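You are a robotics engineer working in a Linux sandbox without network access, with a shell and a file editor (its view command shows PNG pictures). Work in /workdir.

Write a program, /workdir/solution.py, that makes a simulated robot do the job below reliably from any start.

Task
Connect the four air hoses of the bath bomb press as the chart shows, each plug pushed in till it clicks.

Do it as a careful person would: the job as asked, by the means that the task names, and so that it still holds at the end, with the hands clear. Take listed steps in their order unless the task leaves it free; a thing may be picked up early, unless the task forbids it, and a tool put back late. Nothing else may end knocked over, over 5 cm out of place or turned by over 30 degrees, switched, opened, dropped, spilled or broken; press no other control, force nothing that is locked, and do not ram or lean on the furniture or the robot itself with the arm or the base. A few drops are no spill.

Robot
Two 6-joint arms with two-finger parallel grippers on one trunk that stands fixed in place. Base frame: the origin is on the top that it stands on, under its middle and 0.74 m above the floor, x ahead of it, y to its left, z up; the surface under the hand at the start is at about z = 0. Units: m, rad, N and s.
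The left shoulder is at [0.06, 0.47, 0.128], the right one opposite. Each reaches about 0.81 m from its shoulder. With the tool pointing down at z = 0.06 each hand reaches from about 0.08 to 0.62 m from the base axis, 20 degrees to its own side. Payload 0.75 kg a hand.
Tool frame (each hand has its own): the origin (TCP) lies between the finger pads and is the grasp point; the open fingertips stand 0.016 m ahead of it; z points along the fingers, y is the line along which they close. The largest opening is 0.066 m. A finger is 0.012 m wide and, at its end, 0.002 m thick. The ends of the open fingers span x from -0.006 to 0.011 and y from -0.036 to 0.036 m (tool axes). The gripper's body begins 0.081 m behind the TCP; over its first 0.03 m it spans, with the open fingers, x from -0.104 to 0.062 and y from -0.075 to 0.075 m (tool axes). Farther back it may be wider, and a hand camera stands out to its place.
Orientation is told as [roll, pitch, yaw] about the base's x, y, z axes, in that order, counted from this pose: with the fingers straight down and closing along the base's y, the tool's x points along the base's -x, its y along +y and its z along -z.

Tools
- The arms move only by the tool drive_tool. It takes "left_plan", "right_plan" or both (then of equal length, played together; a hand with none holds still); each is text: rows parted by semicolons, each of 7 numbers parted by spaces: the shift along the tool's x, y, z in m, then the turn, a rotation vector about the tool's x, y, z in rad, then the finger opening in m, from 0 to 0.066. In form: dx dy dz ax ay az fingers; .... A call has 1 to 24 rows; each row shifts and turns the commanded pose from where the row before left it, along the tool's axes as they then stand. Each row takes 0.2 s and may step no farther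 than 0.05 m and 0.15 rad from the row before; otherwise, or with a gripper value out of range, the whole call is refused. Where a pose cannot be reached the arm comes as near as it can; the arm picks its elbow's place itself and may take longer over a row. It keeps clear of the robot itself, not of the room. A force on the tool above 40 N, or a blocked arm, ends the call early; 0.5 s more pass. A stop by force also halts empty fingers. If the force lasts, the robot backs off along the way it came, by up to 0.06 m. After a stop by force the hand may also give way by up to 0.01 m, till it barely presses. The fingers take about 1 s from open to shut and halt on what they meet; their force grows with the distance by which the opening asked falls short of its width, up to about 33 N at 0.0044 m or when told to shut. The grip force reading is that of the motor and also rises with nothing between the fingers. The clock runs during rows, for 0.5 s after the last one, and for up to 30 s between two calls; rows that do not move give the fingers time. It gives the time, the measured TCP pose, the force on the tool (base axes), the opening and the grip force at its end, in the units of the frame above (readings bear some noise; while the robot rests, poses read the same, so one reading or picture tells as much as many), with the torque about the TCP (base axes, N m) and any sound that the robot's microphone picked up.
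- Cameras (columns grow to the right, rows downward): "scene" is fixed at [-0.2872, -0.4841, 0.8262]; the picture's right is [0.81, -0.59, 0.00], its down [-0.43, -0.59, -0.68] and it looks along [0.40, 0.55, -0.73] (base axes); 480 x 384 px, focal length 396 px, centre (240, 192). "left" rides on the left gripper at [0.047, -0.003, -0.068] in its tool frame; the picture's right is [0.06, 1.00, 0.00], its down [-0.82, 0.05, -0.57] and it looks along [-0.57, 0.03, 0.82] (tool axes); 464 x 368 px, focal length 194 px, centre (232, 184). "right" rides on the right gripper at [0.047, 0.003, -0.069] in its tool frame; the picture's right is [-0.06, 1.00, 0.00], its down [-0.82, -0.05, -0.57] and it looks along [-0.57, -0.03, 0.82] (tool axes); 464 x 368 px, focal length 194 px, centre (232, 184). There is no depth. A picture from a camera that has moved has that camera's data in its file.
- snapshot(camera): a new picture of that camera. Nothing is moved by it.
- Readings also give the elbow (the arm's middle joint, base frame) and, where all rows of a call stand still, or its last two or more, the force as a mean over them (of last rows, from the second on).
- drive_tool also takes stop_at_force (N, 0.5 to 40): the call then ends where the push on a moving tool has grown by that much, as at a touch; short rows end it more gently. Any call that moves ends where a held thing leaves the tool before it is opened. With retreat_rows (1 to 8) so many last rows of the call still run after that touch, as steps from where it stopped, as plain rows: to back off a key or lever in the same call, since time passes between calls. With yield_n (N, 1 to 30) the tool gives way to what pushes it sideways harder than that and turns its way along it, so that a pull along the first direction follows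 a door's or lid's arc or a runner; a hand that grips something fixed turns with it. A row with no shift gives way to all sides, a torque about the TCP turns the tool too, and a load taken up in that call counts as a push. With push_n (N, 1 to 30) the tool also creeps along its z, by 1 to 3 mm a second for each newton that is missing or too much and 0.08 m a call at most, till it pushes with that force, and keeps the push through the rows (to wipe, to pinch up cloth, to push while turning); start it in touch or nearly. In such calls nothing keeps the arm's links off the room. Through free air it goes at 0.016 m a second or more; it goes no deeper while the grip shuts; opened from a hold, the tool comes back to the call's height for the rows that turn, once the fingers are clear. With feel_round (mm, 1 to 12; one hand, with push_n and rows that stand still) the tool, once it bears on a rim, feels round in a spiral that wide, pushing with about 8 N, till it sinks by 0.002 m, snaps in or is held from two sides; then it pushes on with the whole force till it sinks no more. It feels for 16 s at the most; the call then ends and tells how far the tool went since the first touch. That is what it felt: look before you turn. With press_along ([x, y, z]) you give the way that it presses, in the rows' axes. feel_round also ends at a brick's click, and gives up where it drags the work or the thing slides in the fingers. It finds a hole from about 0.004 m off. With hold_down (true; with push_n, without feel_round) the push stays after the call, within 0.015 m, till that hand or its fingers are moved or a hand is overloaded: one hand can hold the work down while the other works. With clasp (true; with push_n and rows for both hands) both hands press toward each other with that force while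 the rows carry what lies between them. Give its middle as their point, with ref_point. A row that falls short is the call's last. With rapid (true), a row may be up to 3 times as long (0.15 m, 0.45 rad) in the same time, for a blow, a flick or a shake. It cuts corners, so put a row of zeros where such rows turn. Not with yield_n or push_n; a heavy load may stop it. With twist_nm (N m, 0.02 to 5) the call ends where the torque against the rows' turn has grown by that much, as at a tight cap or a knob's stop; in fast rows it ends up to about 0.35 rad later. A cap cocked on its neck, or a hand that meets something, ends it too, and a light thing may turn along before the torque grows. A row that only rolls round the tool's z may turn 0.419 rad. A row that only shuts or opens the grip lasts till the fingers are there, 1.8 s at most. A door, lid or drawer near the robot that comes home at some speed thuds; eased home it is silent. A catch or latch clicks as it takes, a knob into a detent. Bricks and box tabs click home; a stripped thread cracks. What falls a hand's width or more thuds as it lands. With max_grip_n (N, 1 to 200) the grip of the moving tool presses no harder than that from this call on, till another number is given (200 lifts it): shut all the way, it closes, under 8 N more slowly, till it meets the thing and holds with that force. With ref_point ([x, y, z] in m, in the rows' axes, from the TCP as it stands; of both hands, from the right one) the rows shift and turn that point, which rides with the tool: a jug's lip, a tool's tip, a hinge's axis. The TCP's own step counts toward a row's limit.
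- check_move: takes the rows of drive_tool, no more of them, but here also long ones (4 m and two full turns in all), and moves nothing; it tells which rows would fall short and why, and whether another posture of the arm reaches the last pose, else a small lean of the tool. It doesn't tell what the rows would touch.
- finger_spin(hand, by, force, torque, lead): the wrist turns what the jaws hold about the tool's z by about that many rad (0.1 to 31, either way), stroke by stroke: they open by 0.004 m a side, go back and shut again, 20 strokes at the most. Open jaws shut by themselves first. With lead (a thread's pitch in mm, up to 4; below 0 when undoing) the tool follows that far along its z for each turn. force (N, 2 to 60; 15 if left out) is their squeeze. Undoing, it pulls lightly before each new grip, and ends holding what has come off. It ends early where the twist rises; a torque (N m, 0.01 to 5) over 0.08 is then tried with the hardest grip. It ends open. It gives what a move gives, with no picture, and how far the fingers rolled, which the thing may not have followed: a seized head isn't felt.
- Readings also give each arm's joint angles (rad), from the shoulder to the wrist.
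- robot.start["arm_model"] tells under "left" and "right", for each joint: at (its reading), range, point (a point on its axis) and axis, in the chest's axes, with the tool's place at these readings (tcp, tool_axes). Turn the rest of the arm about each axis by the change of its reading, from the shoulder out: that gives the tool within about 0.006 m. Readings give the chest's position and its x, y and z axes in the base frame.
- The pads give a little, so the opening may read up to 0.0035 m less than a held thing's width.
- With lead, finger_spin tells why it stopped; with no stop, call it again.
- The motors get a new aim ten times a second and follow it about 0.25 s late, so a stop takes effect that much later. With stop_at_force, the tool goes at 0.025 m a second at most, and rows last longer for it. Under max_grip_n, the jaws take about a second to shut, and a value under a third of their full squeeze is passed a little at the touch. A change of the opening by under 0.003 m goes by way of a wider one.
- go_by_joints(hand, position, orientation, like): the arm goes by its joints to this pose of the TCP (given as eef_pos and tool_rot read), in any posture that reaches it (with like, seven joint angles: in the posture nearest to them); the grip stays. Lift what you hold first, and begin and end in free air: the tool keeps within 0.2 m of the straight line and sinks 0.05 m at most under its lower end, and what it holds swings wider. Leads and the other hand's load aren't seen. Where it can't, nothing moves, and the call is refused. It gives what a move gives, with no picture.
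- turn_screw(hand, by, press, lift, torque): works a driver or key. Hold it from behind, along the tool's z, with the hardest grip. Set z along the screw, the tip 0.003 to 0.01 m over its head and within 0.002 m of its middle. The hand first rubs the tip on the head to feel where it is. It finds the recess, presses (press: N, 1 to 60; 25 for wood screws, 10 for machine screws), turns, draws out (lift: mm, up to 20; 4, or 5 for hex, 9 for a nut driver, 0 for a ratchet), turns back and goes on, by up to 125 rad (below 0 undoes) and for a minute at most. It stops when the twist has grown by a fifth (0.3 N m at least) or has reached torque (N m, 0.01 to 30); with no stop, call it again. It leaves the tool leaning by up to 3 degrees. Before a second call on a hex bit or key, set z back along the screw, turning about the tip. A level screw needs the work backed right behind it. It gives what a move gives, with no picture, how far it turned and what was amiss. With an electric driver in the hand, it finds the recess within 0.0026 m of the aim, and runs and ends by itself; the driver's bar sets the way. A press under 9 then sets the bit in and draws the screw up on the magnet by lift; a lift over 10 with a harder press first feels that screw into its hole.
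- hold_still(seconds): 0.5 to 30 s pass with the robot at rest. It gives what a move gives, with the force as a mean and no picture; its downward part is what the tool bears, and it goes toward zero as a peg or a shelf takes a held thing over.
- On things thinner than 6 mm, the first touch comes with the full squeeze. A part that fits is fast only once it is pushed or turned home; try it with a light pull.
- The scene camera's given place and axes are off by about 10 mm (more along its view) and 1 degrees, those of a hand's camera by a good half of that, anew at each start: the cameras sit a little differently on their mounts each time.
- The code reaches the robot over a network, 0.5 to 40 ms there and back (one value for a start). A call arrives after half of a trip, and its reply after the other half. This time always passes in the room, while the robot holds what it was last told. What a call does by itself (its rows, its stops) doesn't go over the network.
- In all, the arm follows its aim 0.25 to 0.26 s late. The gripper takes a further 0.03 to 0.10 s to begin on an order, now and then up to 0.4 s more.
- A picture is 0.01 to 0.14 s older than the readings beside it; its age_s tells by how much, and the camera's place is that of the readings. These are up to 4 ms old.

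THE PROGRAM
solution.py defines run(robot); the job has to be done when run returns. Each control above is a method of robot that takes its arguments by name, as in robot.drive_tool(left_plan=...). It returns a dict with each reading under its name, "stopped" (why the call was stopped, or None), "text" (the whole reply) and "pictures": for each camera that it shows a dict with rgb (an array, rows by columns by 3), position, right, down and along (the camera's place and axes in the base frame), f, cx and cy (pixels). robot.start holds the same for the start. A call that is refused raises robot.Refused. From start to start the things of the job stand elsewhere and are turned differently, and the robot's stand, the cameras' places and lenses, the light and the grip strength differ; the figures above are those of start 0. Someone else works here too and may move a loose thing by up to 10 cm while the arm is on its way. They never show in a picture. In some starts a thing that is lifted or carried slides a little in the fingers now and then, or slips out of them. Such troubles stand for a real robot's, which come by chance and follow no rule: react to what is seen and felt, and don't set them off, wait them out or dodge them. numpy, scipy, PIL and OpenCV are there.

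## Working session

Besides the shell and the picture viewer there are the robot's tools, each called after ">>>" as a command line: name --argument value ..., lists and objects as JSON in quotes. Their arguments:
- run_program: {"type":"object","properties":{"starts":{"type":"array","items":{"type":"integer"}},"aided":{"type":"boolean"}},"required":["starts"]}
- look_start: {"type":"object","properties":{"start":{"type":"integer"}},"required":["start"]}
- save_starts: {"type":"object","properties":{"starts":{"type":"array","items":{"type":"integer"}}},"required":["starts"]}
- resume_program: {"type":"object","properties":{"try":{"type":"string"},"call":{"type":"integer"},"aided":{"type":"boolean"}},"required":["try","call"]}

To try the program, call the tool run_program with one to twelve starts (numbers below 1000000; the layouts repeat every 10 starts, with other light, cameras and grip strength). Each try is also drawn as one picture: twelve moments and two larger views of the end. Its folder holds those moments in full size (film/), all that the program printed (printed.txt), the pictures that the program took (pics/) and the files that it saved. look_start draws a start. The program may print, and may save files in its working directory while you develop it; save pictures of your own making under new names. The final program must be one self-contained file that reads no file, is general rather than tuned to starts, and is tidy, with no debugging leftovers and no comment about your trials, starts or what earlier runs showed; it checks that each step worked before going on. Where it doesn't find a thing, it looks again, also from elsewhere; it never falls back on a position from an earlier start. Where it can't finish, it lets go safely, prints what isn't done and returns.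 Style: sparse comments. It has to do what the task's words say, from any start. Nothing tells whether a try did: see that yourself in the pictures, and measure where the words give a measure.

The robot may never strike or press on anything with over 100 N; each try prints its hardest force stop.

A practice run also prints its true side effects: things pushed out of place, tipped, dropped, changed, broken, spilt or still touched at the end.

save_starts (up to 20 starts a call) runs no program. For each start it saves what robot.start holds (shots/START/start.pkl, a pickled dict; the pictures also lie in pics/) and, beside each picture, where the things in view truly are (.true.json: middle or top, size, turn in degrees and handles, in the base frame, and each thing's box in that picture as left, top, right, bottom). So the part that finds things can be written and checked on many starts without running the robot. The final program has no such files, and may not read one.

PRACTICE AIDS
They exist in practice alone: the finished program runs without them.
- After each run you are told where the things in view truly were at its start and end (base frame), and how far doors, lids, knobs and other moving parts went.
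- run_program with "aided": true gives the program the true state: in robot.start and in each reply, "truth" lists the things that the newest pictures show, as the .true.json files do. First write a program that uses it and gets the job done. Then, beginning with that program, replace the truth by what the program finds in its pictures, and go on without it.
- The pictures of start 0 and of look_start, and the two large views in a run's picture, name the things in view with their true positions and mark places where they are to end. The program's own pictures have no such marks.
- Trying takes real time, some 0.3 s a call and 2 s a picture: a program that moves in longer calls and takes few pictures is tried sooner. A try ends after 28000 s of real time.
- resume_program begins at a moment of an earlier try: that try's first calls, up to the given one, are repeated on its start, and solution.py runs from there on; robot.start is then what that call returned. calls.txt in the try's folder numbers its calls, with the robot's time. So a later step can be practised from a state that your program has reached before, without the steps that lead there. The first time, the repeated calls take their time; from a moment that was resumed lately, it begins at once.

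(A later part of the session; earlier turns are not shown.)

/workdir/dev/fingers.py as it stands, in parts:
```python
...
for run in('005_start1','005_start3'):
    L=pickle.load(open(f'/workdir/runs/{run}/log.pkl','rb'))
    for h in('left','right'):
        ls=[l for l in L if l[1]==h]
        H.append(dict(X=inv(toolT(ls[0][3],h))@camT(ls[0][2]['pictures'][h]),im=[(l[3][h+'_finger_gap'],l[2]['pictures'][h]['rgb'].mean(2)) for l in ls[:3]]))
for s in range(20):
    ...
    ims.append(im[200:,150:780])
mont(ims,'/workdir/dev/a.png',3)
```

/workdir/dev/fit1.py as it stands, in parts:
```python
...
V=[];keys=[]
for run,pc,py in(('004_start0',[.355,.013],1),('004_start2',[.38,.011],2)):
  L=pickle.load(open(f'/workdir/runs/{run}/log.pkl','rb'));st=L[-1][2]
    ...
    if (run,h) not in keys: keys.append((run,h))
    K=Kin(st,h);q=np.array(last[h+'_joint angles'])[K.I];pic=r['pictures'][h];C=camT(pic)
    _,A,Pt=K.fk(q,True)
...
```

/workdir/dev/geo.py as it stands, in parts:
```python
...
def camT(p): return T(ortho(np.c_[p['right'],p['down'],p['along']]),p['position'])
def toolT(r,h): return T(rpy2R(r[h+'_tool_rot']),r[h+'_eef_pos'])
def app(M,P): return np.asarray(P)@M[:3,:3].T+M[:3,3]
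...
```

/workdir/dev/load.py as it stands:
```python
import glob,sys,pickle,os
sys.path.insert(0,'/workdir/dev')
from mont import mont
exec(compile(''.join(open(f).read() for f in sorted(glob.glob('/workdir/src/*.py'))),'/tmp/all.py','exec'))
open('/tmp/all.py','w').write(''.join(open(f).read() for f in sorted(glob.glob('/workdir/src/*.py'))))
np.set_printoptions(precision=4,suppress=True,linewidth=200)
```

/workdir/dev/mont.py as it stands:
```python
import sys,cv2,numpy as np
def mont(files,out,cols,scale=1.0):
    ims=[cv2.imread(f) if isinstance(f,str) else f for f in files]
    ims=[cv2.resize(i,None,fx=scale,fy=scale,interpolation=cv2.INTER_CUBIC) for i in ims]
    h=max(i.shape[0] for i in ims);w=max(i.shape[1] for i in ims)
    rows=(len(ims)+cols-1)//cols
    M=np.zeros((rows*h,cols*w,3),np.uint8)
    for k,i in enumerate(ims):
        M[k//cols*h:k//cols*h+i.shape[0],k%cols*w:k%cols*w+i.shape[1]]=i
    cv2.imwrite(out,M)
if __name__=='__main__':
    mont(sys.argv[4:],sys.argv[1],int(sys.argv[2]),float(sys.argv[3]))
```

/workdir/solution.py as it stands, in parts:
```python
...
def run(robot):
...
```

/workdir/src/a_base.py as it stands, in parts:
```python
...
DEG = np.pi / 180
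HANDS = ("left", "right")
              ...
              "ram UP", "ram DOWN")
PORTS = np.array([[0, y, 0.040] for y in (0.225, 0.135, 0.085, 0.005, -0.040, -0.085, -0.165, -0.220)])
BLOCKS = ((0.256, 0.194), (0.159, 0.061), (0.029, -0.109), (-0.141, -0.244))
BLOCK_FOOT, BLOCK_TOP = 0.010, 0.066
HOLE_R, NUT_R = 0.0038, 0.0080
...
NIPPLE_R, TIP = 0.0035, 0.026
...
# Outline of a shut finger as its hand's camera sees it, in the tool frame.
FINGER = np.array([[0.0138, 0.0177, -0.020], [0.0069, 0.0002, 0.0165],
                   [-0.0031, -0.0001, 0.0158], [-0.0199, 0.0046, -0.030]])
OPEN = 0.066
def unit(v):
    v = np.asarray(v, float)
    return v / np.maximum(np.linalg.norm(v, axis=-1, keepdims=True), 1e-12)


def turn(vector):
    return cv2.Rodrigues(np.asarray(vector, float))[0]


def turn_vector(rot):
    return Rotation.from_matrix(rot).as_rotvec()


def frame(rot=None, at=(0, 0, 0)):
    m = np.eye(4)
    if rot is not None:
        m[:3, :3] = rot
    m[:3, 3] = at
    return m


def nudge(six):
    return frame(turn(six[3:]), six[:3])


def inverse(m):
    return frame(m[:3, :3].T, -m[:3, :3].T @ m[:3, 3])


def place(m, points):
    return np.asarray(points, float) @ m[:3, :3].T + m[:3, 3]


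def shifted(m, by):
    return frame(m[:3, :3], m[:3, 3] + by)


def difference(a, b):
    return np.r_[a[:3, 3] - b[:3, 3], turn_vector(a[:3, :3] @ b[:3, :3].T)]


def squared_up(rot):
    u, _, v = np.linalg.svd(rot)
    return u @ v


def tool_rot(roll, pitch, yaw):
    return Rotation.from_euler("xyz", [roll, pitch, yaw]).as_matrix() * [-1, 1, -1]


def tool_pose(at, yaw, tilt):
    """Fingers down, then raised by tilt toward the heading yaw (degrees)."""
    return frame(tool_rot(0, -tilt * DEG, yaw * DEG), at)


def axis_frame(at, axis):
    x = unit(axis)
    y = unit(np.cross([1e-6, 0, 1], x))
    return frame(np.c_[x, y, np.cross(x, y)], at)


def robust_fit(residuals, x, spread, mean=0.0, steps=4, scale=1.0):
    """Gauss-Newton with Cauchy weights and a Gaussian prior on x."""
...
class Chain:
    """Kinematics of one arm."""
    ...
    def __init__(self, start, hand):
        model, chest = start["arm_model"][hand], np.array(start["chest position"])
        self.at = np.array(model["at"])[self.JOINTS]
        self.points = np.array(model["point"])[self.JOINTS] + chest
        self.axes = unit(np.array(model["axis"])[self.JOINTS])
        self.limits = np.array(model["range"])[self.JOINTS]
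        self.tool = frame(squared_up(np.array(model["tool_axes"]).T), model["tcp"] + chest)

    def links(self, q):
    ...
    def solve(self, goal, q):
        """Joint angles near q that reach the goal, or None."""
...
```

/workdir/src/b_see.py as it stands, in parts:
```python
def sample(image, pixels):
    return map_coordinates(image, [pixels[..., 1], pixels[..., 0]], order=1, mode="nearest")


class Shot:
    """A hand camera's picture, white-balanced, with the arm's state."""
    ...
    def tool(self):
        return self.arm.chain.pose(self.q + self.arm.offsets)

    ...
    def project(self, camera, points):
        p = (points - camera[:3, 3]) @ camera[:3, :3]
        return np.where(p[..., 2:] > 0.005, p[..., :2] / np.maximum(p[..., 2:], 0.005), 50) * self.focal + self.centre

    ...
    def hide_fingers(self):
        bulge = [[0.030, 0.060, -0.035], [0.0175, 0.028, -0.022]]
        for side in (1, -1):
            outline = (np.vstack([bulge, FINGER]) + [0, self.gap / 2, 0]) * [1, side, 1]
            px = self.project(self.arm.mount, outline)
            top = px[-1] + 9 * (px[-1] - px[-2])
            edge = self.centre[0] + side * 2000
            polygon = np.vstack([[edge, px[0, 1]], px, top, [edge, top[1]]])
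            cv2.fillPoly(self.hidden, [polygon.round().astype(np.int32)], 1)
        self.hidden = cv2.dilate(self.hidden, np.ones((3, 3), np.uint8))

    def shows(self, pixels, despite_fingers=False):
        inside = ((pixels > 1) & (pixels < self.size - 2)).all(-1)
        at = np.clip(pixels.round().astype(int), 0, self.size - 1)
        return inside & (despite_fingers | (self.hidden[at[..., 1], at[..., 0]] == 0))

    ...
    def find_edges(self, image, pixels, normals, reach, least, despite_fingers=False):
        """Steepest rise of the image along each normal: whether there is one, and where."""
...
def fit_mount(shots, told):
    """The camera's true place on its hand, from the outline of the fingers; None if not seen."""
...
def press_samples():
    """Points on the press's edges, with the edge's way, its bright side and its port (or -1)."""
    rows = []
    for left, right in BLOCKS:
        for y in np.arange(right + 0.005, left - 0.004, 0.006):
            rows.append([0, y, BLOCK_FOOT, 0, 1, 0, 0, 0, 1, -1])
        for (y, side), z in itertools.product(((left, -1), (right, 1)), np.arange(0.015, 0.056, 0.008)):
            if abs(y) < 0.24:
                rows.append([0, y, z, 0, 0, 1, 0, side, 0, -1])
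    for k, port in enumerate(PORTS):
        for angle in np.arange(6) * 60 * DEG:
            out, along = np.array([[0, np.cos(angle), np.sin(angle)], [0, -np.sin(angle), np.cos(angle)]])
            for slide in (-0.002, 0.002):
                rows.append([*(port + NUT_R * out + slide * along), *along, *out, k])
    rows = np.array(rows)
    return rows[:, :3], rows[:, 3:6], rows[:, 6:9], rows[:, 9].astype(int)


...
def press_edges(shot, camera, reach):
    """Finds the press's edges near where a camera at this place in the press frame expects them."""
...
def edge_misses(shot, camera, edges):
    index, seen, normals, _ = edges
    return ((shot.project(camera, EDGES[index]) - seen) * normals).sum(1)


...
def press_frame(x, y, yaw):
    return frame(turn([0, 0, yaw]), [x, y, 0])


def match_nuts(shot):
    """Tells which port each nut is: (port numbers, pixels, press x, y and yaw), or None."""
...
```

```bash
cd /workdir; cat > src/c_plug.py <<'E'


def plug_radius(x):
    nose = np.sqrt(np.maximum(NIPPLE_R ** 2 - np.maximum(x - TIP + NIPPLE_R, 0) ** 2, 0))
    cone = np.interp(x, [TAIL, -BARREL_END], [TAIL_R, CONE_R], left=0)
    return np.where(x > BARREL_END, nose, np.where(x < -BARREL_END, cone, BARREL_R))


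def plug_outline(eye):
    """The plug's outline from an eye in its frame: points, ways, outsides, brass, barrel behind."""
    rows, axis = [], np.array([1.0, 0, 0])
    bearing, away = np.arctan2(eye[2], eye[1]), np.hypot(eye[1], eye[2])

    def spoke(angle):
        return np.array([0, np.cos(bearing + angle), np.sin(bearing + angle)])

    for x0, x1, r0, r1, count, brass in ((-0.012, 0.012, BARREL_R, BARREL_R, 9, 0),
                                         (0.016, TIP - NIPPLE_R, NIPPLE_R, NIPPLE_R, 4, 1),
                                         (TAIL, -BARREL_END, TAIL_R, CONE_R, 5, 1)):
        slope = (r1 - r0) / (x1 - x0)
        angle = np.arccos(np.clip((r0 + slope * (eye[0] - x0)) / away, -1, 1))
        for side, x in itertools.product((1, -1), np.linspace(x0 + 0.001, x1 - 0.001, count)):
            out = spoke(side * angle)
            rows.append([*(x * axis + (r0 + slope * (x - x0)) * out), *(axis + slope * out), *out, brass])
    for end, angle in itertools.product((1, -1), np.arange(-75, 76, 12.5) * DEG):
        angle += np.pi * (end * eye[0] > BARREL_END)
        rows.append([*(end * BARREL_END * axis + BARREL_R * spoke(angle)), *spoke(angle + np.pi / 2),
                     *(end * axis + spoke(angle)), 0])
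    ball = (TIP - NIPPLE_R) * axis
    ahead = unit(np.cross(spoke(np.pi / 2), eye - ball))
    for angle in np.arange(-60, 61, 20) * DEG:
        out = np.cos(angle) * ahead + np.sin(angle) * spoke(np.pi / 2)
        rows.append([*(ball + NIPPLE_R * out), *np.cross(out, unit(eye - ball)), *out, 1])
    rows = np.array(rows)
    points, along, outward, brass = rows[:, :3], rows[:, 3:6], rows[:, 6:9], rows[:, 9] > 0
    sight = unit(eye - points)
    normal = unit(np.cross(sight, along))
    normal *= np.sign((normal * outward).sum(1))[:, None]
    reach = np.arange(-0.04, 0.04, 0.0005)

    def meets(aside):
        ray = (points + aside * normal)[:, None] + sight[:, None] * reach[:, None]
        return np.hypot(ray[..., 1], ray[..., 2]) < plug_radius(ray[..., 0])

    outer, inner = meets(0.0007), meets(-0.0007)
    covered = np.where(brass, (outer | inner)[:, reach > 0.005].any(1), outer.any(1))
    keep = ~covered & ~(brass & outer[:, reach >= 0].any(1))
    return points[keep], along[keep], normal[keep], brass[keep], outer.any(1)[keep]


def paint_strength(shot, colour):
    """An image that is high on this colour and rises linearly across its edges."""
    red, green, blue = shot.rgb.transpose(2, 0, 1)
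    return {"red": red - green, "blue": blue - red, "yellow": green - blue, "brass": green - blue,
            "black": 0.7 * (1 - shot.rgb.max(2))}[colour]


def paint_share(shot, colour):
    """For each pixel, from 0 to 1, how much it looks like this colour."""
    red, green, blue = shot.rgb.transpose(2, 0, 1)
    top = shot.rgb.max(2)

    def above(value, low, high):
        return np.clip((value - low) / (high - low), 0, 1)

    if colour == "black":
        return above(-top, -0.72, -0.5) * above(-(top - shot.rgb.min(2)) / (top + 0.1), -0.4, -0.25)
    strength = {"red": red - 1.15 * green, "blue": blue - np.maximum(red, 0.9 * green)}.get(colour, green - blue)
    return above(strength / (top + 0.1), 0.1, 0.28)


def plug_likeness(shot, colour, middles, axes, shares):
    """How well plugs with these middles and axes match the picture, about 1 at best."""
    camera = shot.camera()
    sight = unit(camera[:3, 3] - middles)
    across = unit(np.cross(axes, sight))
    lean = (axes * sight).sum(1)
    stretch = np.minimum(BARREL_R * np.abs(lean) / np.sqrt(1.01 - lean ** 2), 0.0095)
    paint, brass = shares

    def look(image, spots, unseen):
        spots = np.array(spots)
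        along = spots[:, 0] + stretch[:, None] * spots[:, 2] * (spots[:, 0] * lean[:, None] < 0)
        px = shot.project(camera, middles[:, None] + along[..., None] * axes[:, None] + spots[:, 1:2] * across[:, None])
        return np.where(shot.shows(px), sample(image, px), unseen)

    barrel = look(paint, [(x, y, 0) for x in (-0.0095, -0.004, 0.004, 0.0095) for y in (-0.005, 0, 0.005)], 0.3).mean(1)
    beside = look(paint, [(x, y, 0) for y in (-0.0105, 0.0105) for x in (-0.01, 0, 0.01)], 0.5).reshape(-1, 2, 3).mean(2)
    shoulders = look(paint, [(x, y, np.sign(x) * 0.6) for x in (-0.0185, 0.018) for y in (-0.0068, 0.0068)], 0.5).mean(1)
    nipple = look(brass, [(0.0175, 0, 0.8), (0.0215, 0, 0.3)], 0.2).mean(1)
    cone = look(brass, [(-0.017, 0, -0.7), (-0.0205, 0, -0.3)], 0.2).mean(1)
    hose = look(paint, [(x, y, 0) for x in (-0.03, -0.034, -0.038) for y in (-0.002, 0, 0.002)], 0.5)
    beyond = look(paint, [(x, y, 0) for x in (0.032, 0.036, 0.04) for y in (-0.002, 0, 0.002)], 0.3)
    lead = hose.reshape(-1, 3, 3).max(2).mean(1) - beyond.reshape(-1, 3, 3).max(2).mean(1)
    return barrel * (0.55 + 0.2 * lead + 0.25 * np.minimum(nipple, cone) - 0.35 * beside.min(1)
                     - 0.1 * beside.max(1) - 0.25 * shoulders + 0.2 * (nipple + cone - 2))


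def spot_plugs(shot, colour, where, height=BARREL_R, pitches=(0,)):
    """Plugs of a colour in one picture whose middles pass the test where(): (score, pose), best first."""
    shares = paint_share(shot, colour), paint_share(shot, "brass")
    camera = shot.camera()
    rows, columns = np.nonzero((shares[0] > 0.5) & (shot.hidden == 0))
    rays = shot.rays(camera, np.c_[columns, rows])
    rays = rays[rays[:, 2] < -0.2]
    middles = camera[:3, 3] + rays * (height - camera[2, 3]) / rays[:, 2:]
    middles = np.unique(np.round(middles[:, :2] / 0.0015), axis=0) * 0.0015
    middles = np.c_[middles, np.full(len(middles), height)]
    middles = middles[where(middles) & (np.linalg.norm(middles - camera[:3, 3], axis=1) < 0.4)]
    ring = np.array([[np.cos(a), np.sin(a), 0] for a in np.arange(8) * np.pi / 4])
    solid = sample(shares[0], shot.project(camera, middles[:, None] + 0.0045 * ring)).mean(1) > 0.8
    near_brass = sample(shares[1], shot.project(camera, middles[:, None] + 0.02 * unit(
        np.vstack([ring + k * np.roll(ring, 1, axis=0) for k in (0, 0.35, 1, 2.9)])))).max(1, initial=0) > 0.4
    middles = middles[solid & near_brass]
    axes = np.array([[np.cos(a) * np.cos(p * DEG), np.sin(a) * np.cos(p * DEG), np.sin(p * DEG)]
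                     for a in np.arange(0, 360, 7.5) * DEG for p in pitches])
    if not len(middles):
        return []
    scores = np.array([plug_likeness(shot, colour, middles, np.tile(a, (len(middles), 1)), shares) for a in axes])
    found = []
    while scores.max() > 0.4:
        a, m = np.unravel_index(scores.argmax(), scores.shape)
        found.append((scores[a, m], axis_frame(middles[m], axes[a])))
        local = place(inverse(found[-1][1]), middles)
        scores[:, (np.abs(local[:, 0]) < 0.026) & (np.abs(local[:, 1]) < 0.012)] = 0
    return found


def fit_plug(views, colour, guess, spread, reaches=(5, 3, 2), start=None, in_hand=False):
    """Fits a plug's outline in views of (shot, camera); gives its pose and the share of the outline seen."""
    def posed(v):
        return guess @ nudge(np.r_[v[:3], 0, v[3:]])

    x = np.zeros(5)
    if start is not None:
        local = inverse(guess) @ start
        x = np.r_[local[:3, 3], -np.arcsin(local[2, 0]), np.arctan2(local[1, 0], local[0, 0])]
    images = [(-paint_strength(s, colour), -paint_strength(s, "brass")) for s, _ in views]
    for reach in reaches:
        data, expected = [], 0
        for (shot, camera), pair in zip(views, images):
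            local = inverse(posed(x)) @ camera
            points, along, outward, brass, backed = plug_outline(local[:3, 3])
            px, normals = shot.normals(local, points, along, outward)
            for image, part in zip(pair, (~brass, brass & ~(backed & (colour == "yellow")))):
                free = in_hand and (colour != "black" or image is pair[1])
                found, seen = shot.find_edges(image, px[part], normals[part], reach, 0.06, free)
                data.append((shot, camera, points[part][found], seen[found], normals[part][found]))
                expected += shot.shows(px[part] + 2 * normals[part], free).sum()

        def misses(v):
            back = inverse(posed(v))
            return np.concatenate([((s.project(back @ c, p) - u) * n).sum(1) for s, c, p, u, n in data]) / 0.7

        x = robust_fit(misses, x, spread, steps=3, scale=reach / 2)
    return posed(x), (np.abs(misses(x)) < 1.5).sum() / max(expected, 25)
E
cat >> src/b_see.py <<'E'


def calibrate(arms, shots, matches, press):
    """Fits the joints' zero errors and the press's place to the pictures; gives the press's frame."""
    spread = np.r_[np.tile(np.array([1.5, 0.7, 0.7, 3, 1.5, 4]) * DEG, len(arms)), 0.1, 0.1, 0.2]
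    x = np.r_[np.concatenate([a.offsets for a in arms]), press[:2, 3], np.arctan2(press[1, 0], press[0, 0])]
    mean = np.r_[np.zeros(len(x) - 3), x[-3:]]

    def cameras(v):
        for k, arm in enumerate(arms):
            arm.offsets = v[6 * k:6 * k + 6].copy()
        back = inverse(press_frame(*v[-3:]))
        return [back @ s.camera() for s in shots]

    def nut_misses(v):
        return np.concatenate([(s.project(c, PORTS[m[0]]) - m[1]).ravel()
                               for s, c, m in zip(shots, cameras(v), matches) if m]) / 0.7

    if any(matches):
        x = robust_fit(nut_misses, x, spread, mean, scale=50)
        x = robust_fit(nut_misses, x, spread, mean, scale=3)
    for reach in (5, 3, 2):
        edges = [press_edges(s, c, reach) for s, c in zip(shots, cameras(x))]
        x = robust_fit(lambda v: np.concatenate([edge_misses(*each) for each in zip(shots, cameras(v), edges)]),
                       x, spread, mean, steps=3, scale=reach / 3)
    cameras(x)
    return press_frame(*x[-3:])
E
cat > dev/t.py <<'E'
exec(open('/workdir/dev/load.py').read())
import time
class A: pass
def loadrun(run):
    L=pickle.load(open(f'/workdir/runs/{run}/log.pkl','rb'));st=L[-1][2];arms={}
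    for h in HANDS:
        a=A();a.hand=h;a.chain=Chain(st,h);a.offsets=np.zeros(6);p=st['pictures'][h]
        a.mount=inverse(frame(tool_rot(*st[h+'_tool_rot']),st[h+'_eef_pos']))@frame(squared_up(np.c_[p['right'],p['down'],p['along']]),p['position']);arms[h]=a
    S=[];truth={}
    for tag,h,r,last in L:
        if h not in HANDS: continue
        a=arms[h];q=a.chain.solve(frame(tool_rot(*last[h+'_tool_rot']),last[h+'_eef_pos']),np.array(last[h+'_joint angles'])[Chain.JOINTS])
        S.append(Shot(a,r['pictures'][h],q,last[h+'_finger_gap']))
        for t in r['truth']: truth[(t['name'],tuple(np.round(t['centre'],2)))]=t
    return arms,S,list(truth.values())
if __name__=='__main__':
  for run in('007_start10','007_start7','007_start15','004_start2'):
    arms,S,truth=loadrun(run);t0=time.time()
    for a in arms.values(): a.mount=fit_mount([s for s in S if s.arm is a][:4],a.mount)
    for s in S: s.hide_fingers()
    M=[match_nuts(s) for s in S];print(run,[(i,m[0].__repr__().replace('np.int64','').replace('(','').replace(')','').replace(' ','')) for i,m in enumerate(M) if m],time.time()-t0)
    P=calibrate(list(arms.values()),S,M,press_frame(*np.median([m[2] for m in M if m],axis=0)))
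    tp=[t for t in truth if 'press' in t['name']][0];PT=press_frame(*tp['centre'][:2],(tp['yaw']+90)*DEG)@frame(at=[-.0875,0,0])
    print(difference(P,PT)*[1e3,1e3,1e3,57,57,57],[a.offsets/DEG for a in arms.values()],time.time()-t0)
    print(' '.join('%d:%.2f'%(len(e[0]),1.48*np.median(abs(edge_misses(s,inverse(P)@s.camera(),e)))) for s in S for e in [press_edges(s,inverse(P)@s.camera(),2)] if len(e[0])))
    for i,s in enumerate(S):
        if run[2]=='4' and i%3: continue
        o=''
        for c in CHART:
            for sc,pose in spot_plugs(s,c,lambda m:(place(inverse(P),m)[:,0]<-.005)):
                pose,sh=fit_plug([(s,s.camera())],c,pose,[.004,.004,.0001,.001,.2]);w=PT@inverse(P)@pose
                ts=[t for t in truth if t['name']==c+' hose plug'];t=min(ts,key=lambda t:np.linalg.norm(t['centre']-w[:3,3]))
                e=(place(w,[.001,0,0])-t['centre'])*1e3
                o+=' %s %.1f/%.1f(%.0f %.0f %.0f)'%(c[:3],sc,sh,e[0],e[1],(np.arctan2(w[1,0],w[0,0])/DEG-t['yaw']-90+180)%360-180)
        if o and run in('007_start7','007_start10'):print(i,o)
    print(time.time()-t0)
E
python3 dev/t.py
```

```text
007_start10 [(0, '[3,2,1,0]'), (1, '[5,4,3,2,1,0]'), (2, '[5,4,3,2,1]'), (6, '[3,2,1]'), (7, '[5,4,3]'), (11, '[3,4,5,6,7]'), (12, '[7,6,5,4,3,2]'), (13, '[0,1,2,3,4,5,6]'), (16, '[7,6,5,4]'), (17, '[7,6,5]'), (18, '[6,5,4,3]')] 3.1600236892700195
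[-1.2649 -3.4092  0.      0.      0.      0.0534] [array([ 0.5356,  0.6048, -0.0109, -0.2346, -0.7635, -4.563 ]), array([-0.2002,  0.6854,  0.5154, -1.0745,  0.5067,  6.9256])] 4.330531597137451
104:0.48 154:0.52 128:0.43 76:0.67 35:1.76 77:0.39 81:0.66 85:0.57 42:1.78 36:1.80 3:0.75 108:0.41 145:0.46 175:0.43 72:0.82 21:1.64 86:0.51 71:0.42 93:0.70 83:0.63 18:1.98 6:0.46
0  yel 1.0/0.8(-2 4 -2) yel 1.0/0.8(-2 4 -1)
1  yel 1.0/0.6(-4 6 -0)
2  yel 1.0/0.6(-3 0 -3)
4  yel 0.9/1.0(-1 -1 2) yel 0.5/0.8(-0 -1 2) red 0.5/0.8(1 1 -0)
6  bla 1.0/0.8(1 3 1) bla 0.9/0.8(3 3 1) yel 0.9/0.6(-0 1 -3) red 1.0/0.9(2 1 -0) red 1.0/0.9(1 1 0)
7  bla 1.0/0.8(-0 0 -0) bla 0.9/0.7(2 -0 -0) yel 1.0/1.0(-2 1 -1) yel 1.0/0.9(-2 0 -2) red 1.0/0.8(1 -1 -1) red 1.0/0.8(-0 -1 -0)
8  bla 0.5/1.0(1 2 0) yel 1.0/0.9(-1 2 -0) yel 0.9/0.8(-0 4 2) red 1.0/0.9(1 1 -1) red 1.0/0.9(1 1 -0)
9  red 1.0/0.8(-0 1 -0) red 1.0/0.8(1 1 -0)
10  red 0.4/0.7(0 6 -0)
15  yel 0.9/0.9(-1 -6 -2) yel 0.5/0.4(-4 -21 -1)
17  bla 0.9/0.9(1 -2 -0) yel 1.0/0.9(-1 -3 -2) yel 0.7/0.8(-1 -4 -0) blu 1.0/0.8(-4 4 1) blu 1.0/0.8(-0 5 1)
18  bla 1.0/0.9(0 -0 -1) bla 0.8/0.8(2 1 -1) yel 1.0/1.0(-1 -0 -2) yel 1.0/1.0(-2 0 -1) red 1.0/0.9(2 -2 -1) red 1.0/0.9(1 -2 -1)
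19  bla 0.4/1.0(0 -3 -1) yel 1.0/1.0(-2 -3 -3) yel 1.0/1.0(-1 -4 -2) red 0.5/0.9(2 -6 1) red 0.5/1.0(1 -8 -1)
21  blu 1.0/0.7(-2 4 0)
12.047447919845581
007_start7 [(0, '[6,5,4,3,2,1,0]'), (1, '[7,6,5,4,3,2,1]'), (2, '[6,5,4,3,2]'), (4, '[3,2,1]'), (5, '[1,2,3,5]'), (6, '[5,4,3,2,1]'), (7, '[7,6,5,4,3]'), (12, '[5,6,7]'), (13, '[3,4,5,7]'), (17, '[7,6,5]'), (18, '[7,6,5,4,3]')] 3.106034994125366
[1.2506 3.9341 0.     0.     0.     1.0119] [array([-0.4411,  0.2975,  0.5463, -0.5084, -0.0506,  0.9004]), array([ 0.9867,  0.1815,  0.4319,  1.0156, -3.3515, -0.963 ])] 4.0763022899627686
129:0.64 148:0.47 122:0.42 68:0.67 94:0.56 94:0.35 115:0.48 109:0.38 27:0.53 33:0.91 17:1.33 35:0.51 85:0.39 106:0.59 30:0.18 27:0.80 47:0.28 70:0.59 114:0.28 26:1.60 10:1.58
0  yel 1.0/0.8(-4 4 -0) yel 0.9/0.9(-3 5 -0)
1  yel 1.0/0.8(-4 5 -0) yel 0.7/0.4(5 -8 2)
2  yel 1.0/0.6(-2 -1 1) yel 0.5/0.2(8 -15 -12)
4  bla 0.7/0.9(-0 2 0) yel 0.9/0.9(-2 7 -5)
5  bla 0.9/0.7(-0 -0 -1) yel 1.0/0.8(-3 3 -0)
6  bla 0.9/0.8(0 1 0) bla 0.7/0.9(-0 0 -0) yel 0.5/0.7(-5 5 -1) red 1.0/0.9(1 2 -1) red 1.0/0.8(1 2 -0)
7  bla 0.9/0.9(0 -2 0) bla 0.8/0.9(-1 -4 -0) yel 1.0/0.9(-1 0 -1) yel 1.0/1.0(-3 -0 -1) red 1.0/0.8(1 1 -1) red 1.0/0.8(1 1 -1)
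8  bla 0.7/0.9(-1 1 -0) yel 1.0/0.9(-2 4 -2) yel 1.0/0.9(-3 4 -1) red 1.0/1.0(1 2 -1) red 0.5/1.0(1 1 -0)
9  bla 0.8/0.9(-0 -1 1) bla 0.8/0.9(-1 -2 0)
10  bla 1.0/0.8(-1 2 0) bla 0.9/0.9(-0 1 0)
11  yel 1.0/0.8(-3 -1 -0) yel 1.0/0.8(-4 -2 0)
12  yel 1.0/0.7(-3 -4 -3) yel 1.0/0.8(-5 -5 -1)
13  bla 0.5/0.8(-3 -4 -1) yel 1.0/0.9(-4 -1 -1) yel 1.0/0.7(-3 -0 -0)
15  yel 1.0/1.0(-1 -1 -6) yel 0.4/0.9(1 -8 177) yel 0.4/0.3(-11 -8 -97)
16  yel 0.6/0.2(4 -19 -11)
17  red 1.0/0.9(0 -2 -1) red 0.5/1.0(0 -1 0) blu 1.0/0.9(-1 4 -0) blu 1.0/0.9(-2 3 0)
18  bla 0.9/0.9(-1 -3 0) bla 0.9/1.0(-2 -4 -1) yel 1.0/0.9(-3 0 -1) yel 1.0/0.9(-4 -0 -1) red 1.0/0.8(-1 2 -1) red 1.0/0.8(-1 1 -1)
19  yel 1.0/0.8(-2 -1 -2) yel 1.0/0.8(-2 -1 -1) red 0.5/1.0(0 -2 -1) red 0.5/0.9(1 -2 1)
21  blu 1.0/0.8(-5 1 2) blu 0.9/0.7(-3 1 1)
13.681209087371826
007_start15 [(0, '[2,1,0]'), (1, '[5,4,3,2,1,0]'), (2, '[3,2,1,0]'), (6, '[2,1,0]'), (7, '[4,3,2,1]'), (11, '[3,4,5,6,7]'), (12, '[1,2,3,4,5,6,7]'), (13, '[2,3,4,5]'), (16, '[7,6,5,3]'), (17, '[3,4,5,6]'), (18, '[1,2,3,4]')] 2.5380101203918457
[-5.9759 -0.9543  0.      0.      0.      0.5325] [array([-0.0782,  0.4762,  0.1996,  0.6876,  1.0646,  1.2302]), array([ 0.3383, -0.0995,  0.5594, -0.2209,  0.6137, -2.8401])] 3.440796136856079
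80:0.52 138:0.41 130:0.32 46:1.18 19:1.92 65:0.37 72:0.40 91:0.67 50:1.05 17:0.88 2:1.04 114:0.78 167:0.62 125:0.60 81:0.79 50:1.57 93:0.51 105:0.55 104:0.45 24:1.08 23:1.11 19:2.20
12.090831518173218
004_start2 [(2, '[1,2,3,6]'), (3, '[0,1,3,4,5,7]'), (4, '[6,5,3]'), (11, '[5,4,3,2]'), (14, '[1,2,4,5,6]'), (20, '[5,4,3]'), (28, '[3,4,5]')] 2.0164623260498047
[ 6.9406  0.3973  0.      0.      0.     -0.4192] [array([ 1.0641,  0.705 , -0.329 , -3.3625, -1.6849,  0.453 ]), array([-1.3533,  0.1193,  0.3338,  2.5516, -1.0688,  0.4262])] 3.675074815750122
47:1.18 67:1.08 94:0.37 146:0.35 119:0.65 88:0.45 67:0.26 49:0.63 46:0.82 48:1.88 69:0.62 114:0.36 95:0.90 70:0.36 127:0.66 69:0.80 69:0.64 39:0.71 46:0.63 89:0.46 84:0.45 91:0.93 61:0.64 52:0.81 52:0.82 28:1.36 38:1.22 56:0.62 87:0.32 66:0.48 74:0.28 98:0.51 59:0.46 53:0.42
10.077190637588501
```

```bash
cd /workdir; cp dev/t.py dev/lr.py; cat > dev/t.py <<'E'
exec(open('/workdir/dev/lr.py').read().split("if __name__")[0])
def grav(ch,q):
    M,A,P=ch.links(q);pts=[(P[1]+P[2])/2,(P[2]+P[4])/2,(P[4]+M[:3,3])/2];ms=[1.5,1.4,.9];first=[2,3,6];t=np.zeros(6)
    for p,m,k in zip(pts,ms,first): t[:k]+=(np.cross(p-P[:k],[0,0,-9.8*m])*A[:k]).sum(1)
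    return t
for run in('007_start10','007_start7','007_start15'):
    arms,S,truth=loadrun(run)
    for a in arms.values(): a.mount=fit_mount([s for s in S if s.arm is a][:4],a.mount)
    for s in S: s.hide_fingers()
    M=[match_nuts(s) for s in S]
    P=calibrate(list(arms.values()),S,M,press_frame(*np.median([m[2] for m in M if m],axis=0)))
    for h,a in arms.items():
        SS=[s for s in S if s.arm is a];qm=np.mean([s.q for s in SS],0)
        # per-view refit first so that the edges are found
        ED=[];PL=[];marks=[]
        for s in SS:
            c=inverse(P)@s.camera()
            for reach in(6,4,2):
                e=press_edges(s,c,reach)
                c=c@nudge(robust_fit(lambda v:edge_misses(s,c@nudge(v),e),np.zeros(6),[.003]*3+[.015]*3,scale=reach/3))
            ED.append(e);s.g=grav(a.chain,s.q);pl=[]
            for col in CHART:
                for sc,pose in spot_plugs(s,col,lambda m:(place(inverse(P),m)[:,0]<-.005)):
                    pose,sh=fit_plug([(s,s.camera())],col,pose,[.004,.004,.001,.001,.2])
                    if sc<.85 or sh<.75: continue
                    k=[i for i,m in enumerate(marks) if np.linalg.norm(m-pose[:3,3])<.012]
                    if not k: marks.append(pose[:3,3]);k=[len(marks)-1]
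                    pl.append((k[0],s.project(s.camera(),pose[:3,3])))
            PL.append(pl)
        nm=len(marks);marks=np.array(marks);o=''
        for name,on in(('base',''),('mrot','r'),('m6','rt'),('grav','rg'),('gain','rk'),('lens','rl'),('basetilt','rb'),('z','rz'),('all','rtgklbz')):
            sp=np.r_[np.array([1.5,.7,.7,3,1.5,4])*DEG,[.1]*3,[.005 if 't' in on else 1e-7]*3,[.01 if 'r' in on else 1e-7]*3,np.array([1,1,1,10,10,1])*(.004 if 'g' in on else 1e-9),[.03 if 'k' in on else 1e-7]*6,[.03 if 'l' in on else 1e-7]*2,[.02 if 'b' in on else 1e-7]*2,.01 if 'z' in on else 1e-7,[.01]*2*nm]
            def res(v):
                out=[];back=inverse(P@press_frame(*v[6:9])@frame(at=[0,0,v[31]]));mk=marks+np.c_[v[32:].reshape(-1,2),np.zeros(nm)]
                def lens(s,u): d=(u-s.centre)/s.focal;return s.centre+s.focal*d*(1+v[27]+v[28]*(d*d).sum(-1,keepdims=True))
                for s,e,pl in zip(SS,ED,PL):
                    c=frame(turn([v[29],v[30],0]))@a.chain.pose(s.q+v[:6]+v[15:21]*s.g+v[21:27]*(s.q-qm))@nudge(v[9:15])@a.mount
                    out.append(((lens(s,s.project(back@c,EDGES[e[0]]))-e[1])*e[2]).sum(1))
                    out+=[(lens(s,s.project(c,mk[k]))-u)*3 for k,u in pl]
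                return np.concatenate(out)
            x=robust_fit(res,np.r_[a.offsets,np.zeros(26+2*nm)],sp,steps=5,scale=1.5);r=res(x)
            o+=' %s %.2f'%(name,np.sqrt(np.mean(np.minimum(r*r,9))))
            if name in('lens','z','grav','m6'): o+=str({'lens':x[27:29],'z':x[31:32],'grav':x[16:20],'m6':x[9:15]}[name])
        print(run,h,o)
E
python3 dev/t.py
```

```text
007_start10 left  base 1.04 mrot 0.98 m6 0.57[ 0.0028 -0.0004  0.0002  0.0037 -0.0038  0.0017] grav 0.67[ 0.0007 -0.0025  0.009   0.0263] gain 0.66 lens 0.69[-0.0104 -0.0065] basetilt 0.85 z 0.84[0.0044] all 0.35
007_start10 right  base 0.78 mrot 0.74 m6 0.37[ 0.0028  0.0006  0.0008 -0.0029 -0.0072  0.0024] grav 0.59[ 0.0006 -0.0017  0.0064  0.0171] gain 0.49 lens 0.54[-0.0065 -0.0059] basetilt 0.70 z 0.66[0.003] all 0.30
007_start7 left  base 0.77 mrot 0.75 m6 0.50[ 0.0023 -0.0005  0.0005  0.0005 -0.0065 -0.0003] grav 0.58[ 0.0008 -0.0015  0.0067  0.0194] gain 0.54 lens 0.57[-0.0053 -0.0046] basetilt 0.71 z 0.71[0.0025] all 0.32
007_start7 right  base 0.71 mrot 0.64 m6 0.55[ 0.0023 -0.0007  0.0001 -0.007   0.001  -0.0005] grav 0.53[ 0.0004 -0.0005  0.006   0.019 ] gain 0.55 lens 0.58[-0.0082 -0.0018] basetilt 0.58 z 0.59[0.0022] all 0.31
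007_start15 left  base 0.91 mrot 0.87 m6 0.44[ 0.003  -0.0001  0.0001  0.0026 -0.0047 -0.0004] grav 0.61[ 0.0008 -0.0011  0.0077  0.0231] gain 0.49 lens 0.56[-0.0069 -0.0102] basetilt 0.81 z 0.83[0.0032] all 0.31
007_start15 right  base 0.97 mrot 0.93 m6 0.70[ 0.0032 -0.0002  0.0014 -0.0072 -0.0061 -0.0011] grav 0.70[ 0.0002 -0.0006  0.0056  0.0215] gain 0.68 lens 0.83[-0.0045 -0.0071] basetilt 0.73 z 0.78[0.0048] all 0.33
```

```bash
cd /workdir; python3 - <<'E'
s=open('dev/t.py').read()
s=s.replace("(('base',''),('mrot','r'),('m6','rt'),('grav','rg'),('gain','rk'),('lens','rl'),('basetilt','rb'),('z','rz'),('all','rtgklbz'))","[(k,k) for k in('rt','rtg','rtk','rtl','rtb','rtz','rtgz','rtglz','rtgklbz')]")
s=s.replace("if name in('lens','z','grav','m6'): o+=str({'lens':x[27:29],'z':x[31:32],'grav':x[16:20],'m6':x[9:15]}[name])","if name in('rtglz',): o2='\\n     t%s g%s l%s z%s'%(x[9:12]*1e3,x[16:20]*1e3,x[27:29],x[31]*1e3)")
s=s.replace("print(run,h,o)","print(run,h,o,o2)")
open('dev/t.py','w').write(s)
E
python3 dev/t.py
```

```text
007_start10 left  rt 0.57 rtg 0.49 rtk 0.51 rtl 0.57 rtb 0.45 rtz 0.41 rtgz 0.38 rtglz 0.38 rtgklbz 0.35 
     t[ 1.9628 -0.0092  0.1261] g[-0.0022 -0.7996  3.4729  5.7501] l[-0.0012 -0.0007] z3.112156186455164
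007_start10 right  rt 0.37 rtg 0.37 rtk 0.36 rtl 0.37 rtb 0.36 rtz 0.32 rtgz 0.32 rtglz 0.32 rtgklbz 0.30 
     t[ 2.4203  0.4075 -0.3006] g[-0.1139 -0.1413 -0.6033 -2.3624] l[ 0.0014 -0.    ] z1.8884228344304552
007_start7 left  rt 0.50 rtg 0.48 rtk 0.48 rtl 0.49 rtb 0.46 rtz 0.40 rtgz 0.39 rtglz 0.39 rtgklbz 0.32 
     t[ 2.162  -0.739  -1.3581] g[ 0.0219 -0.0918 -3.4169  1.0335] l[ 0.0029 -0.0002] z2.954294621936672
007_start7 right  rt 0.55 rtg 0.46 rtk 0.51 rtl 0.53 rtb 0.41 rtz 0.38 rtgz 0.34 rtglz 0.34 rtgklbz 0.31 
     t[ 2.4335 -0.2102  0.746 ] g[0.0807 1.4457 2.9153 3.8841] l[-0.0008  0.0043] z2.7529839456082796
007_start15 left  rt 0.44 rtg 0.42 rtk 0.41 rtl 0.43 rtb 0.37 rtz 0.34 rtgz 0.33 rtglz 0.33 rtgklbz 0.31 
     t[ 2.5598  0.122  -0.9562] g[-0.1359  0.1764  1.083  -2.0896] l[ 0.0024 -0.0014] z2.943108050927049
007_start15 right  rt 0.70 rtg 0.55 rtk 0.60 rtl 0.69 rtb 0.48 rtz 0.42 rtgz 0.36 rtglz 0.36 rtgklbz 0.33 
     t[2.7046 0.0329 0.9581] g[-0.2089  1.0925  6.0981  4.3156] l[ 0.0036 -0.0002] z4.170869332089696
```

```bash
cd /workdir; python3 - <<'E'
import re
s=open('src/a_base.py').read()
s=s.replace("[0, y, 0.040]","[0, y, 0.043]").replace("0.010, 0.066","0.0125, 0.069")
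s=s.replace("""[[0.0138, 0.0177, -0.020], [0.0069, 0.0002, 0.0165],
                   [-0.0031, -0.0001, 0.0158], [-0.0199, 0.0046, -0.030]]""","""[[0.0161, 0.0177, -0.020], [0.0092, 0.0002, 0.0165],
                   [-0.0008, -0.0001, 0.0158], [-0.0176, 0.0046, -0.030]]""")
open('src/a_base.py','w').write(s)
s=open('src/b_see.py').read()
s=s.replace("return self.arm.chain.pose(self.q + self.arm.offsets)","return self.arm.true_pose(self.q)")
s=s.replace("[[0.030, 0.060, -0.035], [0.0175, 0.028, -0.022]]","[[0.032, 0.060, -0.035], [0.020, 0.028, -0.022]]")
s=s.replace("np.arange(0.015, 0.056, 0.008)","np.arange(0.018, 0.060, 0.008)")
s=s.replace("""    spread = np.r_[np.tile(np.array([1.5, 0.7, 0.7, 3, 1.5, 4]) * DEG, len(arms)), 0.1, 0.1, 0.2]
""","""    each = np.r_[np.array([1.2, 0.7, 0.7, 3, 2, 4]) * DEG, [0.0007] * 3, [0.005] * 3]
    spread = np.r_[np.tile(each, len(arms)), 0.1, 0.1, 0.2]
""").replace("v[6 * k:6 * k + 6]","v[12 * k:12 * k + 12]").replace("edge_misses(*each) for each in","edge_misses(*view) for view in")
open('src/b_see.py','w').write(s)
E
cat > src/d_arm.py <<'E'


class Arm:
    """One arm: its calibration, and moves that allow for its joints' friction."""
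    STICTION = np.array([0.0058, 0.0095, 0.0085, 0.0035, 0.003, 0.005])

    def __init__(self, robot, hand):
        self.robot, self.hand, self.side = robot, hand, 1 if hand == "left" else -1
        self.chain = Chain(robot.start, hand)
        self.offsets = np.zeros(12)
        self.read(robot.start)
        picture = robot.start["pictures"].get(hand) or robot.snapshot(camera=hand)["pictures"][hand]
        axes = squared_up(np.c_[picture["right"], picture["down"], picture["along"]])
        self.mount = inverse(self.chain.pose(self.q)) @ frame(axes, picture["position"])
        self.aim, self.aim_q = self.chain.pose(self.q), self.q
        self.opening = min(self.gap, OPEN)
        self.bias, self.heading = np.zeros(6), np.zeros(6)

    def read(self, reply):
        told = frame(tool_rot(*reply[self.hand + "_tool_rot"]), reply[self.hand + "_eef_pos"])
        rough = np.array(reply[self.hand + "_joint angles"])[Chain.JOINTS]
        fine = self.chain.solve(told, rough)
        self.q = fine if fine is not None and np.abs(fine - rough).max() < 0.05 else rough
        self.gap = reply[self.hand + "_finger_gap"]
        self.force = np.array(reply[self.hand + "_contact_force"])
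        self.reply = reply

    def true_pose(self, q):
        return self.chain.pose(q + self.offsets[:6]) @ nudge(self.offsets[6:])

    def tool(self):
        return self.true_pose(self.q)

    def joints_for(self, pose, near):
        q = self.chain.solve(pose @ inverse(nudge(self.offsets[6:])), near + self.offsets[:6])
        return None if q is None else q - self.offsets[:6]

    def look(self):
        shot = Shot(self, self.robot.snapshot(camera=self.hand)["pictures"][self.hand], self.q, self.gap)
        shot.hide_fingers()
        return shot

    def play(self, joint_aims, **options):
        """Sends one row for each set of joint angles; False if the move was stopped."""
        for first in range(0, len(joint_aims), 24):
            rows, before = [], self.q
            for q in joint_aims[first:first + 24]:
                pose = self.chain.pose(q)
                step = inverse(self.aim) @ pose
                rows.append(" ".join(f"{v:.6f}" for v in (*step[:3, 3], *turn_vector(step[:3, :3]), self.opening)))
                self.aim, self.aim_q = pose, q
            self.read(self.robot.drive_tool(**{self.hand + "_plan": "; ".join(rows)}, **options))
            if self.reply["stopped"]:
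                self.aim, self.aim_q, self.bias = self.chain.pose(self.q), self.q, np.zeros(6)
                return False
        return True

    def split(self, q0, q1, step=0.04):
        move = difference(self.chain.pose(q1), self.chain.pose(q0))
        count = int(max(np.linalg.norm(move[:3]) / step, np.linalg.norm(move[3:]) / 0.12)) + 1
        return [q0 + (q1 - q0) * (k + 1) / count for k in range(count)]

    def route(self, poses, q, step=0.035):
        """Joint angles along straight lines through the poses; None if they leave the arm's reach."""
        path, start = [], self.true_pose(q)
        for pose in poses:
            move = difference(pose, start)
            count = int(max(np.linalg.norm(move[:3]) / step, np.linalg.norm(move[3:]) / 0.12)) + 1
            for share in np.arange(1, count + 1) / count:
                q = self.joints_for(frame(turn(move[3:] * share) @ start[:3, :3], start[:3, 3] + move[:3] * share), q)
                if q is None:
                    return None
                path.append(q)
            start = pose
        return path

    def go(self, *poses, step=0.035):
        path = self.route(poses, self.aim_q - self.bias, step)
        last = path[-2] if len(path) > 1 else self.q
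        done = self.play([q + self.bias for q in path + path[-1:]])
        self.heading = np.sign(path[-1] - last)
        return done

    def creep(self, pose, rows=2):
        """A short, exact step: each joint is aimed beyond its goal by as much as it sticks."""
        goal, before = self.joints_for(pose, self.q), self.q
        way = np.sign(goal - before)
        lead = self.bias + way * self.STICTION * np.where(way == self.heading, 1, 0.75)
        aim = np.where(np.abs(goal - before) > 0.0006, goal + lead, self.aim_q)
        start = self.aim_q
        done = self.play([start + (aim - start) * min(k + 1, rows) / rows for k in range(rows + 1)])
        lag, moved = self.aim_q - self.q, np.abs(self.q - before) > 0.0012
        self.heading = np.where(moved, np.sign(self.q - before), self.heading)
        if done:
            self.bias = np.where(moved, lag - self.heading * self.STICTION,
                                 np.clip(self.bias, lag - self.STICTION, lag + self.STICTION))
        return done

    def grip(self, opening, **options):
        self.opening = opening
        return self.play([self.aim_q] * 2, **options)
E
cat > dev/exp.py <<'E'

import pickle
LOGF=open('log.txt','w'); SH=[]
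def log(*a): print(*a,file=LOGF,flush=True)
np.set_printoptions(precision=1,suppress=True,linewidth=200)
def e6(a,b): return difference(a,b)*[1e3,1e3,1e3,57.3,57.3,57.3]
def survey(robot):
    arms=[Arm(robot,h) for h in HANDS];shots=[]
    for a in arms:
        p=a.tool()[:3,3];a.opening=OPEN
        a.go(tool_pose([.2,p[1],p[2]+.01],0,0),tool_pose([.18,.33*a.side,.25],0,0))
    for a in arms:
        mine=[]
        for x,y,z,yaw,t in[(.17,.2,.2,-15,35),(.19,.13,.13,-15,45),(.2,.02,.13,-20,35),(.14,.0,.14,0,-10),(.2,.1,.1,25,30),(.2,.22,.1,-20,35)]:
            a.go(tool_pose([x,y*a.side,z],yaw*a.side,t));mine.append(a.look())
        a.go(tool_pose([.18,.33*a.side,.25],0,0))
        a.mount=fit_mount(mine,a.mount)
        for s in mine: s.hidden[:]=0;s.hide_fingers()
        shots+=mine
    M=[match_nuts(s) for s in shots]
    P=calibrate(arms,shots,M,press_frame(*np.median([m[2] for m in M if m],axis=0)))
    return arms,shots,P
def keep(tag,s,**kw):
    SH.append(dict(tag=tag,rgb=s.rgb.astype(np.float16),cam=s.camera(),tool=s.tool(),mount=s.arm.mount,gap=s.gap,**kw));pickle.dump(SH,open('shots.pkl','wb'));return s
def state(tag,a,goal):
    r=a.reply;log(tag,'err',e6(a.tool(),goal),'F',a.force,'gap',a.gap,r[a.hand+'_grip_force'],'bias',a.bias*1e3,r['stopped'] or '',[ (k,v) for k,v in r.items() if 'sound' in k or 'hear' in k])
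def run(robot):
    arms,shots,P=survey(robot)
    a=arms[0];col='black';port=1;TILT=25
    c=[p for s in shots for sc,p in spot_plugs(s,col,lambda m:place(inverse(P),m)[:,0]<-.005) if sc>.8]
    plug=max(c,key=lambda p:p[0,3])
    t=TILT*DEG;gx=.0035;gz=.0165-(.0068-np.sin(t)*(.0092-gx))/np.cos(t)
    hold=inverse(tool_pose([0,0,0],0,TILT));hold[:3,3]=[gx,0,gz]
    G=plug@inverse(hold);a.opening=.034
    a.go(shifted(G,[0,0,.1]),shifted(G,[0,0,.035]));views=[]
    for dz in(.035,.018):
        a.creep(shifted(G,[0,0,dz]));state('pre',a,shifted(G,[0,0,dz]))
        s=a.look();views.append((s,s.camera()));plug,sh=fit_plug(views,col,plug,[.004,.004,.002,.03,.1],(8,5,3,2));G=axis_frame(plug[:3,3],plug[:3,0]*[1,1,0])@inverse(hold);log(plug[:3,3]*1e3,plug[:3,0]*57,sh);keep('pre',s,plug=plug)
    for dz in(.008,0,0):
        a.creep(shifted(G,[0,0,dz]));state('down',a,shifted(G,[0,0,dz]))
    keep('at',a.look(),plug=plug)
    a.grip(0);state('grip',a,G);held=inverse(a.tool())@plug;keep('grip',a.look(),plug=plug)
    a.go(shifted(G,[0,0,.06]));state('lift',a,G);s=keep('lift',a.look(),plug=a.tool()@held)
    def at(d,up=0): return P@frame(at=PORTS[port]+[-TIP-d,0,up])@inverse(held)
    a.go(at(.05,.03),at(.03,.01));
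    for d,up in((.025,.005),(.018,0),(.012,0),(.006,0),(.003,0)):
        a.creep(at(d,up));state('app',a,at(d,up));keep('app',a.look(),plug=a.tool()@held,P=P)
    keep('other',arms[1].look())
    log(a.reply['text']);log(a.reply.get('truth'))
E
cat src/*.py dev/exp.py > solution.py
```

```text
(no output)
```

>>> run_program --starts '[2]' --aided true

```text
start 2: the program crashed; ended at 44 s after 34 calls; force stops 0; side effects: none; picture: runs/008_start2/film.png
truly, at the start (base frame, m): black air hose middle [0.211, -0.057, 0.003]; black hose plug middle [0.145, 0.042, 0.007], turned 26.0 degrees; black hose plug middle [0.181, 0.06, 0.007], turned 26.0 degrees; yellow air hose middle [0.192, -0.133, 0.005]; yellow hose plug middle [0.199, -0.016, 0.007], turned -8.0 degrees; yellow hose plug middle [0.241, -0.024, 0.007], turned -8.0 degrees; red air hose middle [0.035, -0.191, 0.003]; red hose plug middle [0.07, -0.047, 0.007], turned -19.0 degrees; red hose plug middle [0.108, -0.06, 0.007], turned -19.0 degrees; blue air hose middle [0.195, -0.323, 0.003]; blue hose plug middle [0.094, -0.354, 0.007], turned 99.0 degrees; blue hose plug middle [0.089, -0.312, 0.007], turned 97.0 degrees; bath bomb press middle [0.38, 0.011, 0.144], turned -88.0 degrees; kitchen roll middle [0.434, 0.39, 0.115], turned 110.0 degrees
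truly, at the end (base frame, m): black air hose middle [0.211, -0.057, 0.003]; black hose plug middle [0.145, 0.042, 0.007], turned 26.0 degrees; black hose plug middle [0.181, 0.06, 0.007], turned 26.0 degrees; yellow air hose middle [0.192, -0.133, 0.005]; yellow hose plug middle [0.199, -0.016, 0.007], turned -8.0 degrees; yellow hose plug middle [0.241, -0.024, 0.007], turned -8.0 degrees; red air hose middle [0.035, -0.191, 0.003]; red hose plug middle [0.07, -0.047, 0.007], turned -19.0 degrees; red hose plug middle [0.108, -0.06, 0.007], turned -19.0 degrees; blue air hose middle [0.195, -0.323, 0.003]; blue hose plug middle [0.094, -0.354, 0.007], turned 99.0 degrees; blue hose plug middle [0.089, -0.312, 0.007], turned 97.0 degrees; bath bomb press middle [0.38, 0.011, 0.144], turned -88.0 degrees; kitchen roll middle [0.434, 0.39, 0.115], turned 110.0 degrees
Traceback (most recent call last):
  File "solution.py", line 670, in run
    a.creep(shifted(G,[0,0,dz]));state('down',a,shifted(G,[0,0,dz]))
    ~~~~~~~^^^^^^^^^^^^^^^^^^^^^
  File "solution.py", line 620, in creep
    done = self.play([start + (aim - start) * min(k + 1, rows) / rows for k in range(rows + 1)])
  File "solution.py", line 581, in play
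    self.read(self.robot.drive_tool(**{self.hand + "_plan": "; ".join(rows)}, **options))
              ~~~~~~~~~~~~~~~~~~~~~^^^^^^^^^^^^^^^^^^^^^^^^^^^^^^^^^^^^^^^^^^^^^^^^^^^^^
Refused: row 1 steps farther than a row can; nothing moved
```

```bash
cd /workdir; cat runs/008_start2/log.txt; cat > dev/show.py <<'E'
exec(open('/workdir/dev/load.py').read())
def draw(d,Z=3,crop=(150,110,330,290),marks=True):
    im=(np.clip(d['rgb'].astype(np.float32)*.75,0,1)**.8*255).astype(np.uint8)[...,::-1];im=cv2.resize(im,None,fx=Z,fy=Z,interpolation=cv2.INTER_CUBIC)
    def pr(P): q=place(inverse(d['cam']),P);return ((q[:,:2]/np.maximum(q[:,2:],.005)*194.4+[232,184])*Z-.5).round().astype(int)
    if marks and d.get('plug') is not None:
        for p in pr(place(d['plug'],plug_outline(place(inverse(d['plug']),d['cam'][:3,3]))[0])): cv2.circle(im,tuple(p),1,(0,255,0),-1)
    if marks and d.get('P') is not None:
        for p in pr(place(d['P'],EDGES)): cv2.circle(im,tuple(p),1,(255,0,255),-1)
    im=im[crop[1]*Z:crop[3]*Z,crop[0]*Z:crop[2]*Z][::-1,::-1].copy();cv2.putText(im,str(d['tag']),(3,15),0,.5,(0,255,255));return im
if __name__=='__main__':
    D=pickle.load(open(f'/workdir/runs/{sys.argv[1]}/shots.pkl','rb'));mode=sys.argv[2]
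    I=[int(i) for i in sys.argv[3:]] or range(len(D))
    if mode=='z': mont([draw(dict(D[i],tag=f"{i} {D[i]['tag']}"),3,(157,90,307,250)) for i in I],'/workdir/dev/a.png',4)
    else: mont([draw(dict(D[i],tag=f"{i} {D[i]['tag']}"),1,(0,0,464,368)) for i in I],'/workdir/dev/a.png',4)
E
python3 dev/show.py 008_start2 f
```

```text
pre err [ 1.9 20.7 73.6 -1.7  0.8 -8.6] F [-2.2  7.8 -0.6] gap 0.0341 0.0 bias [  -0.3  154.4   -6.4   41.3 -123.2  150.1]  []
[185.6  58.5   4.5] [-24.4  51.5  -0.3] 1.0
pre err [  2.3  19.8  92.2  -1.9   0.7 -11.4] F [-1.3  6.  -0.1] gap 0.0341 0.1 bias [  -6.9  329.9   13.    99.6 -293.9  338.7]  []
[185.1  59.8   1.6] [-24.5  51.4  -0.7] 1.0
```

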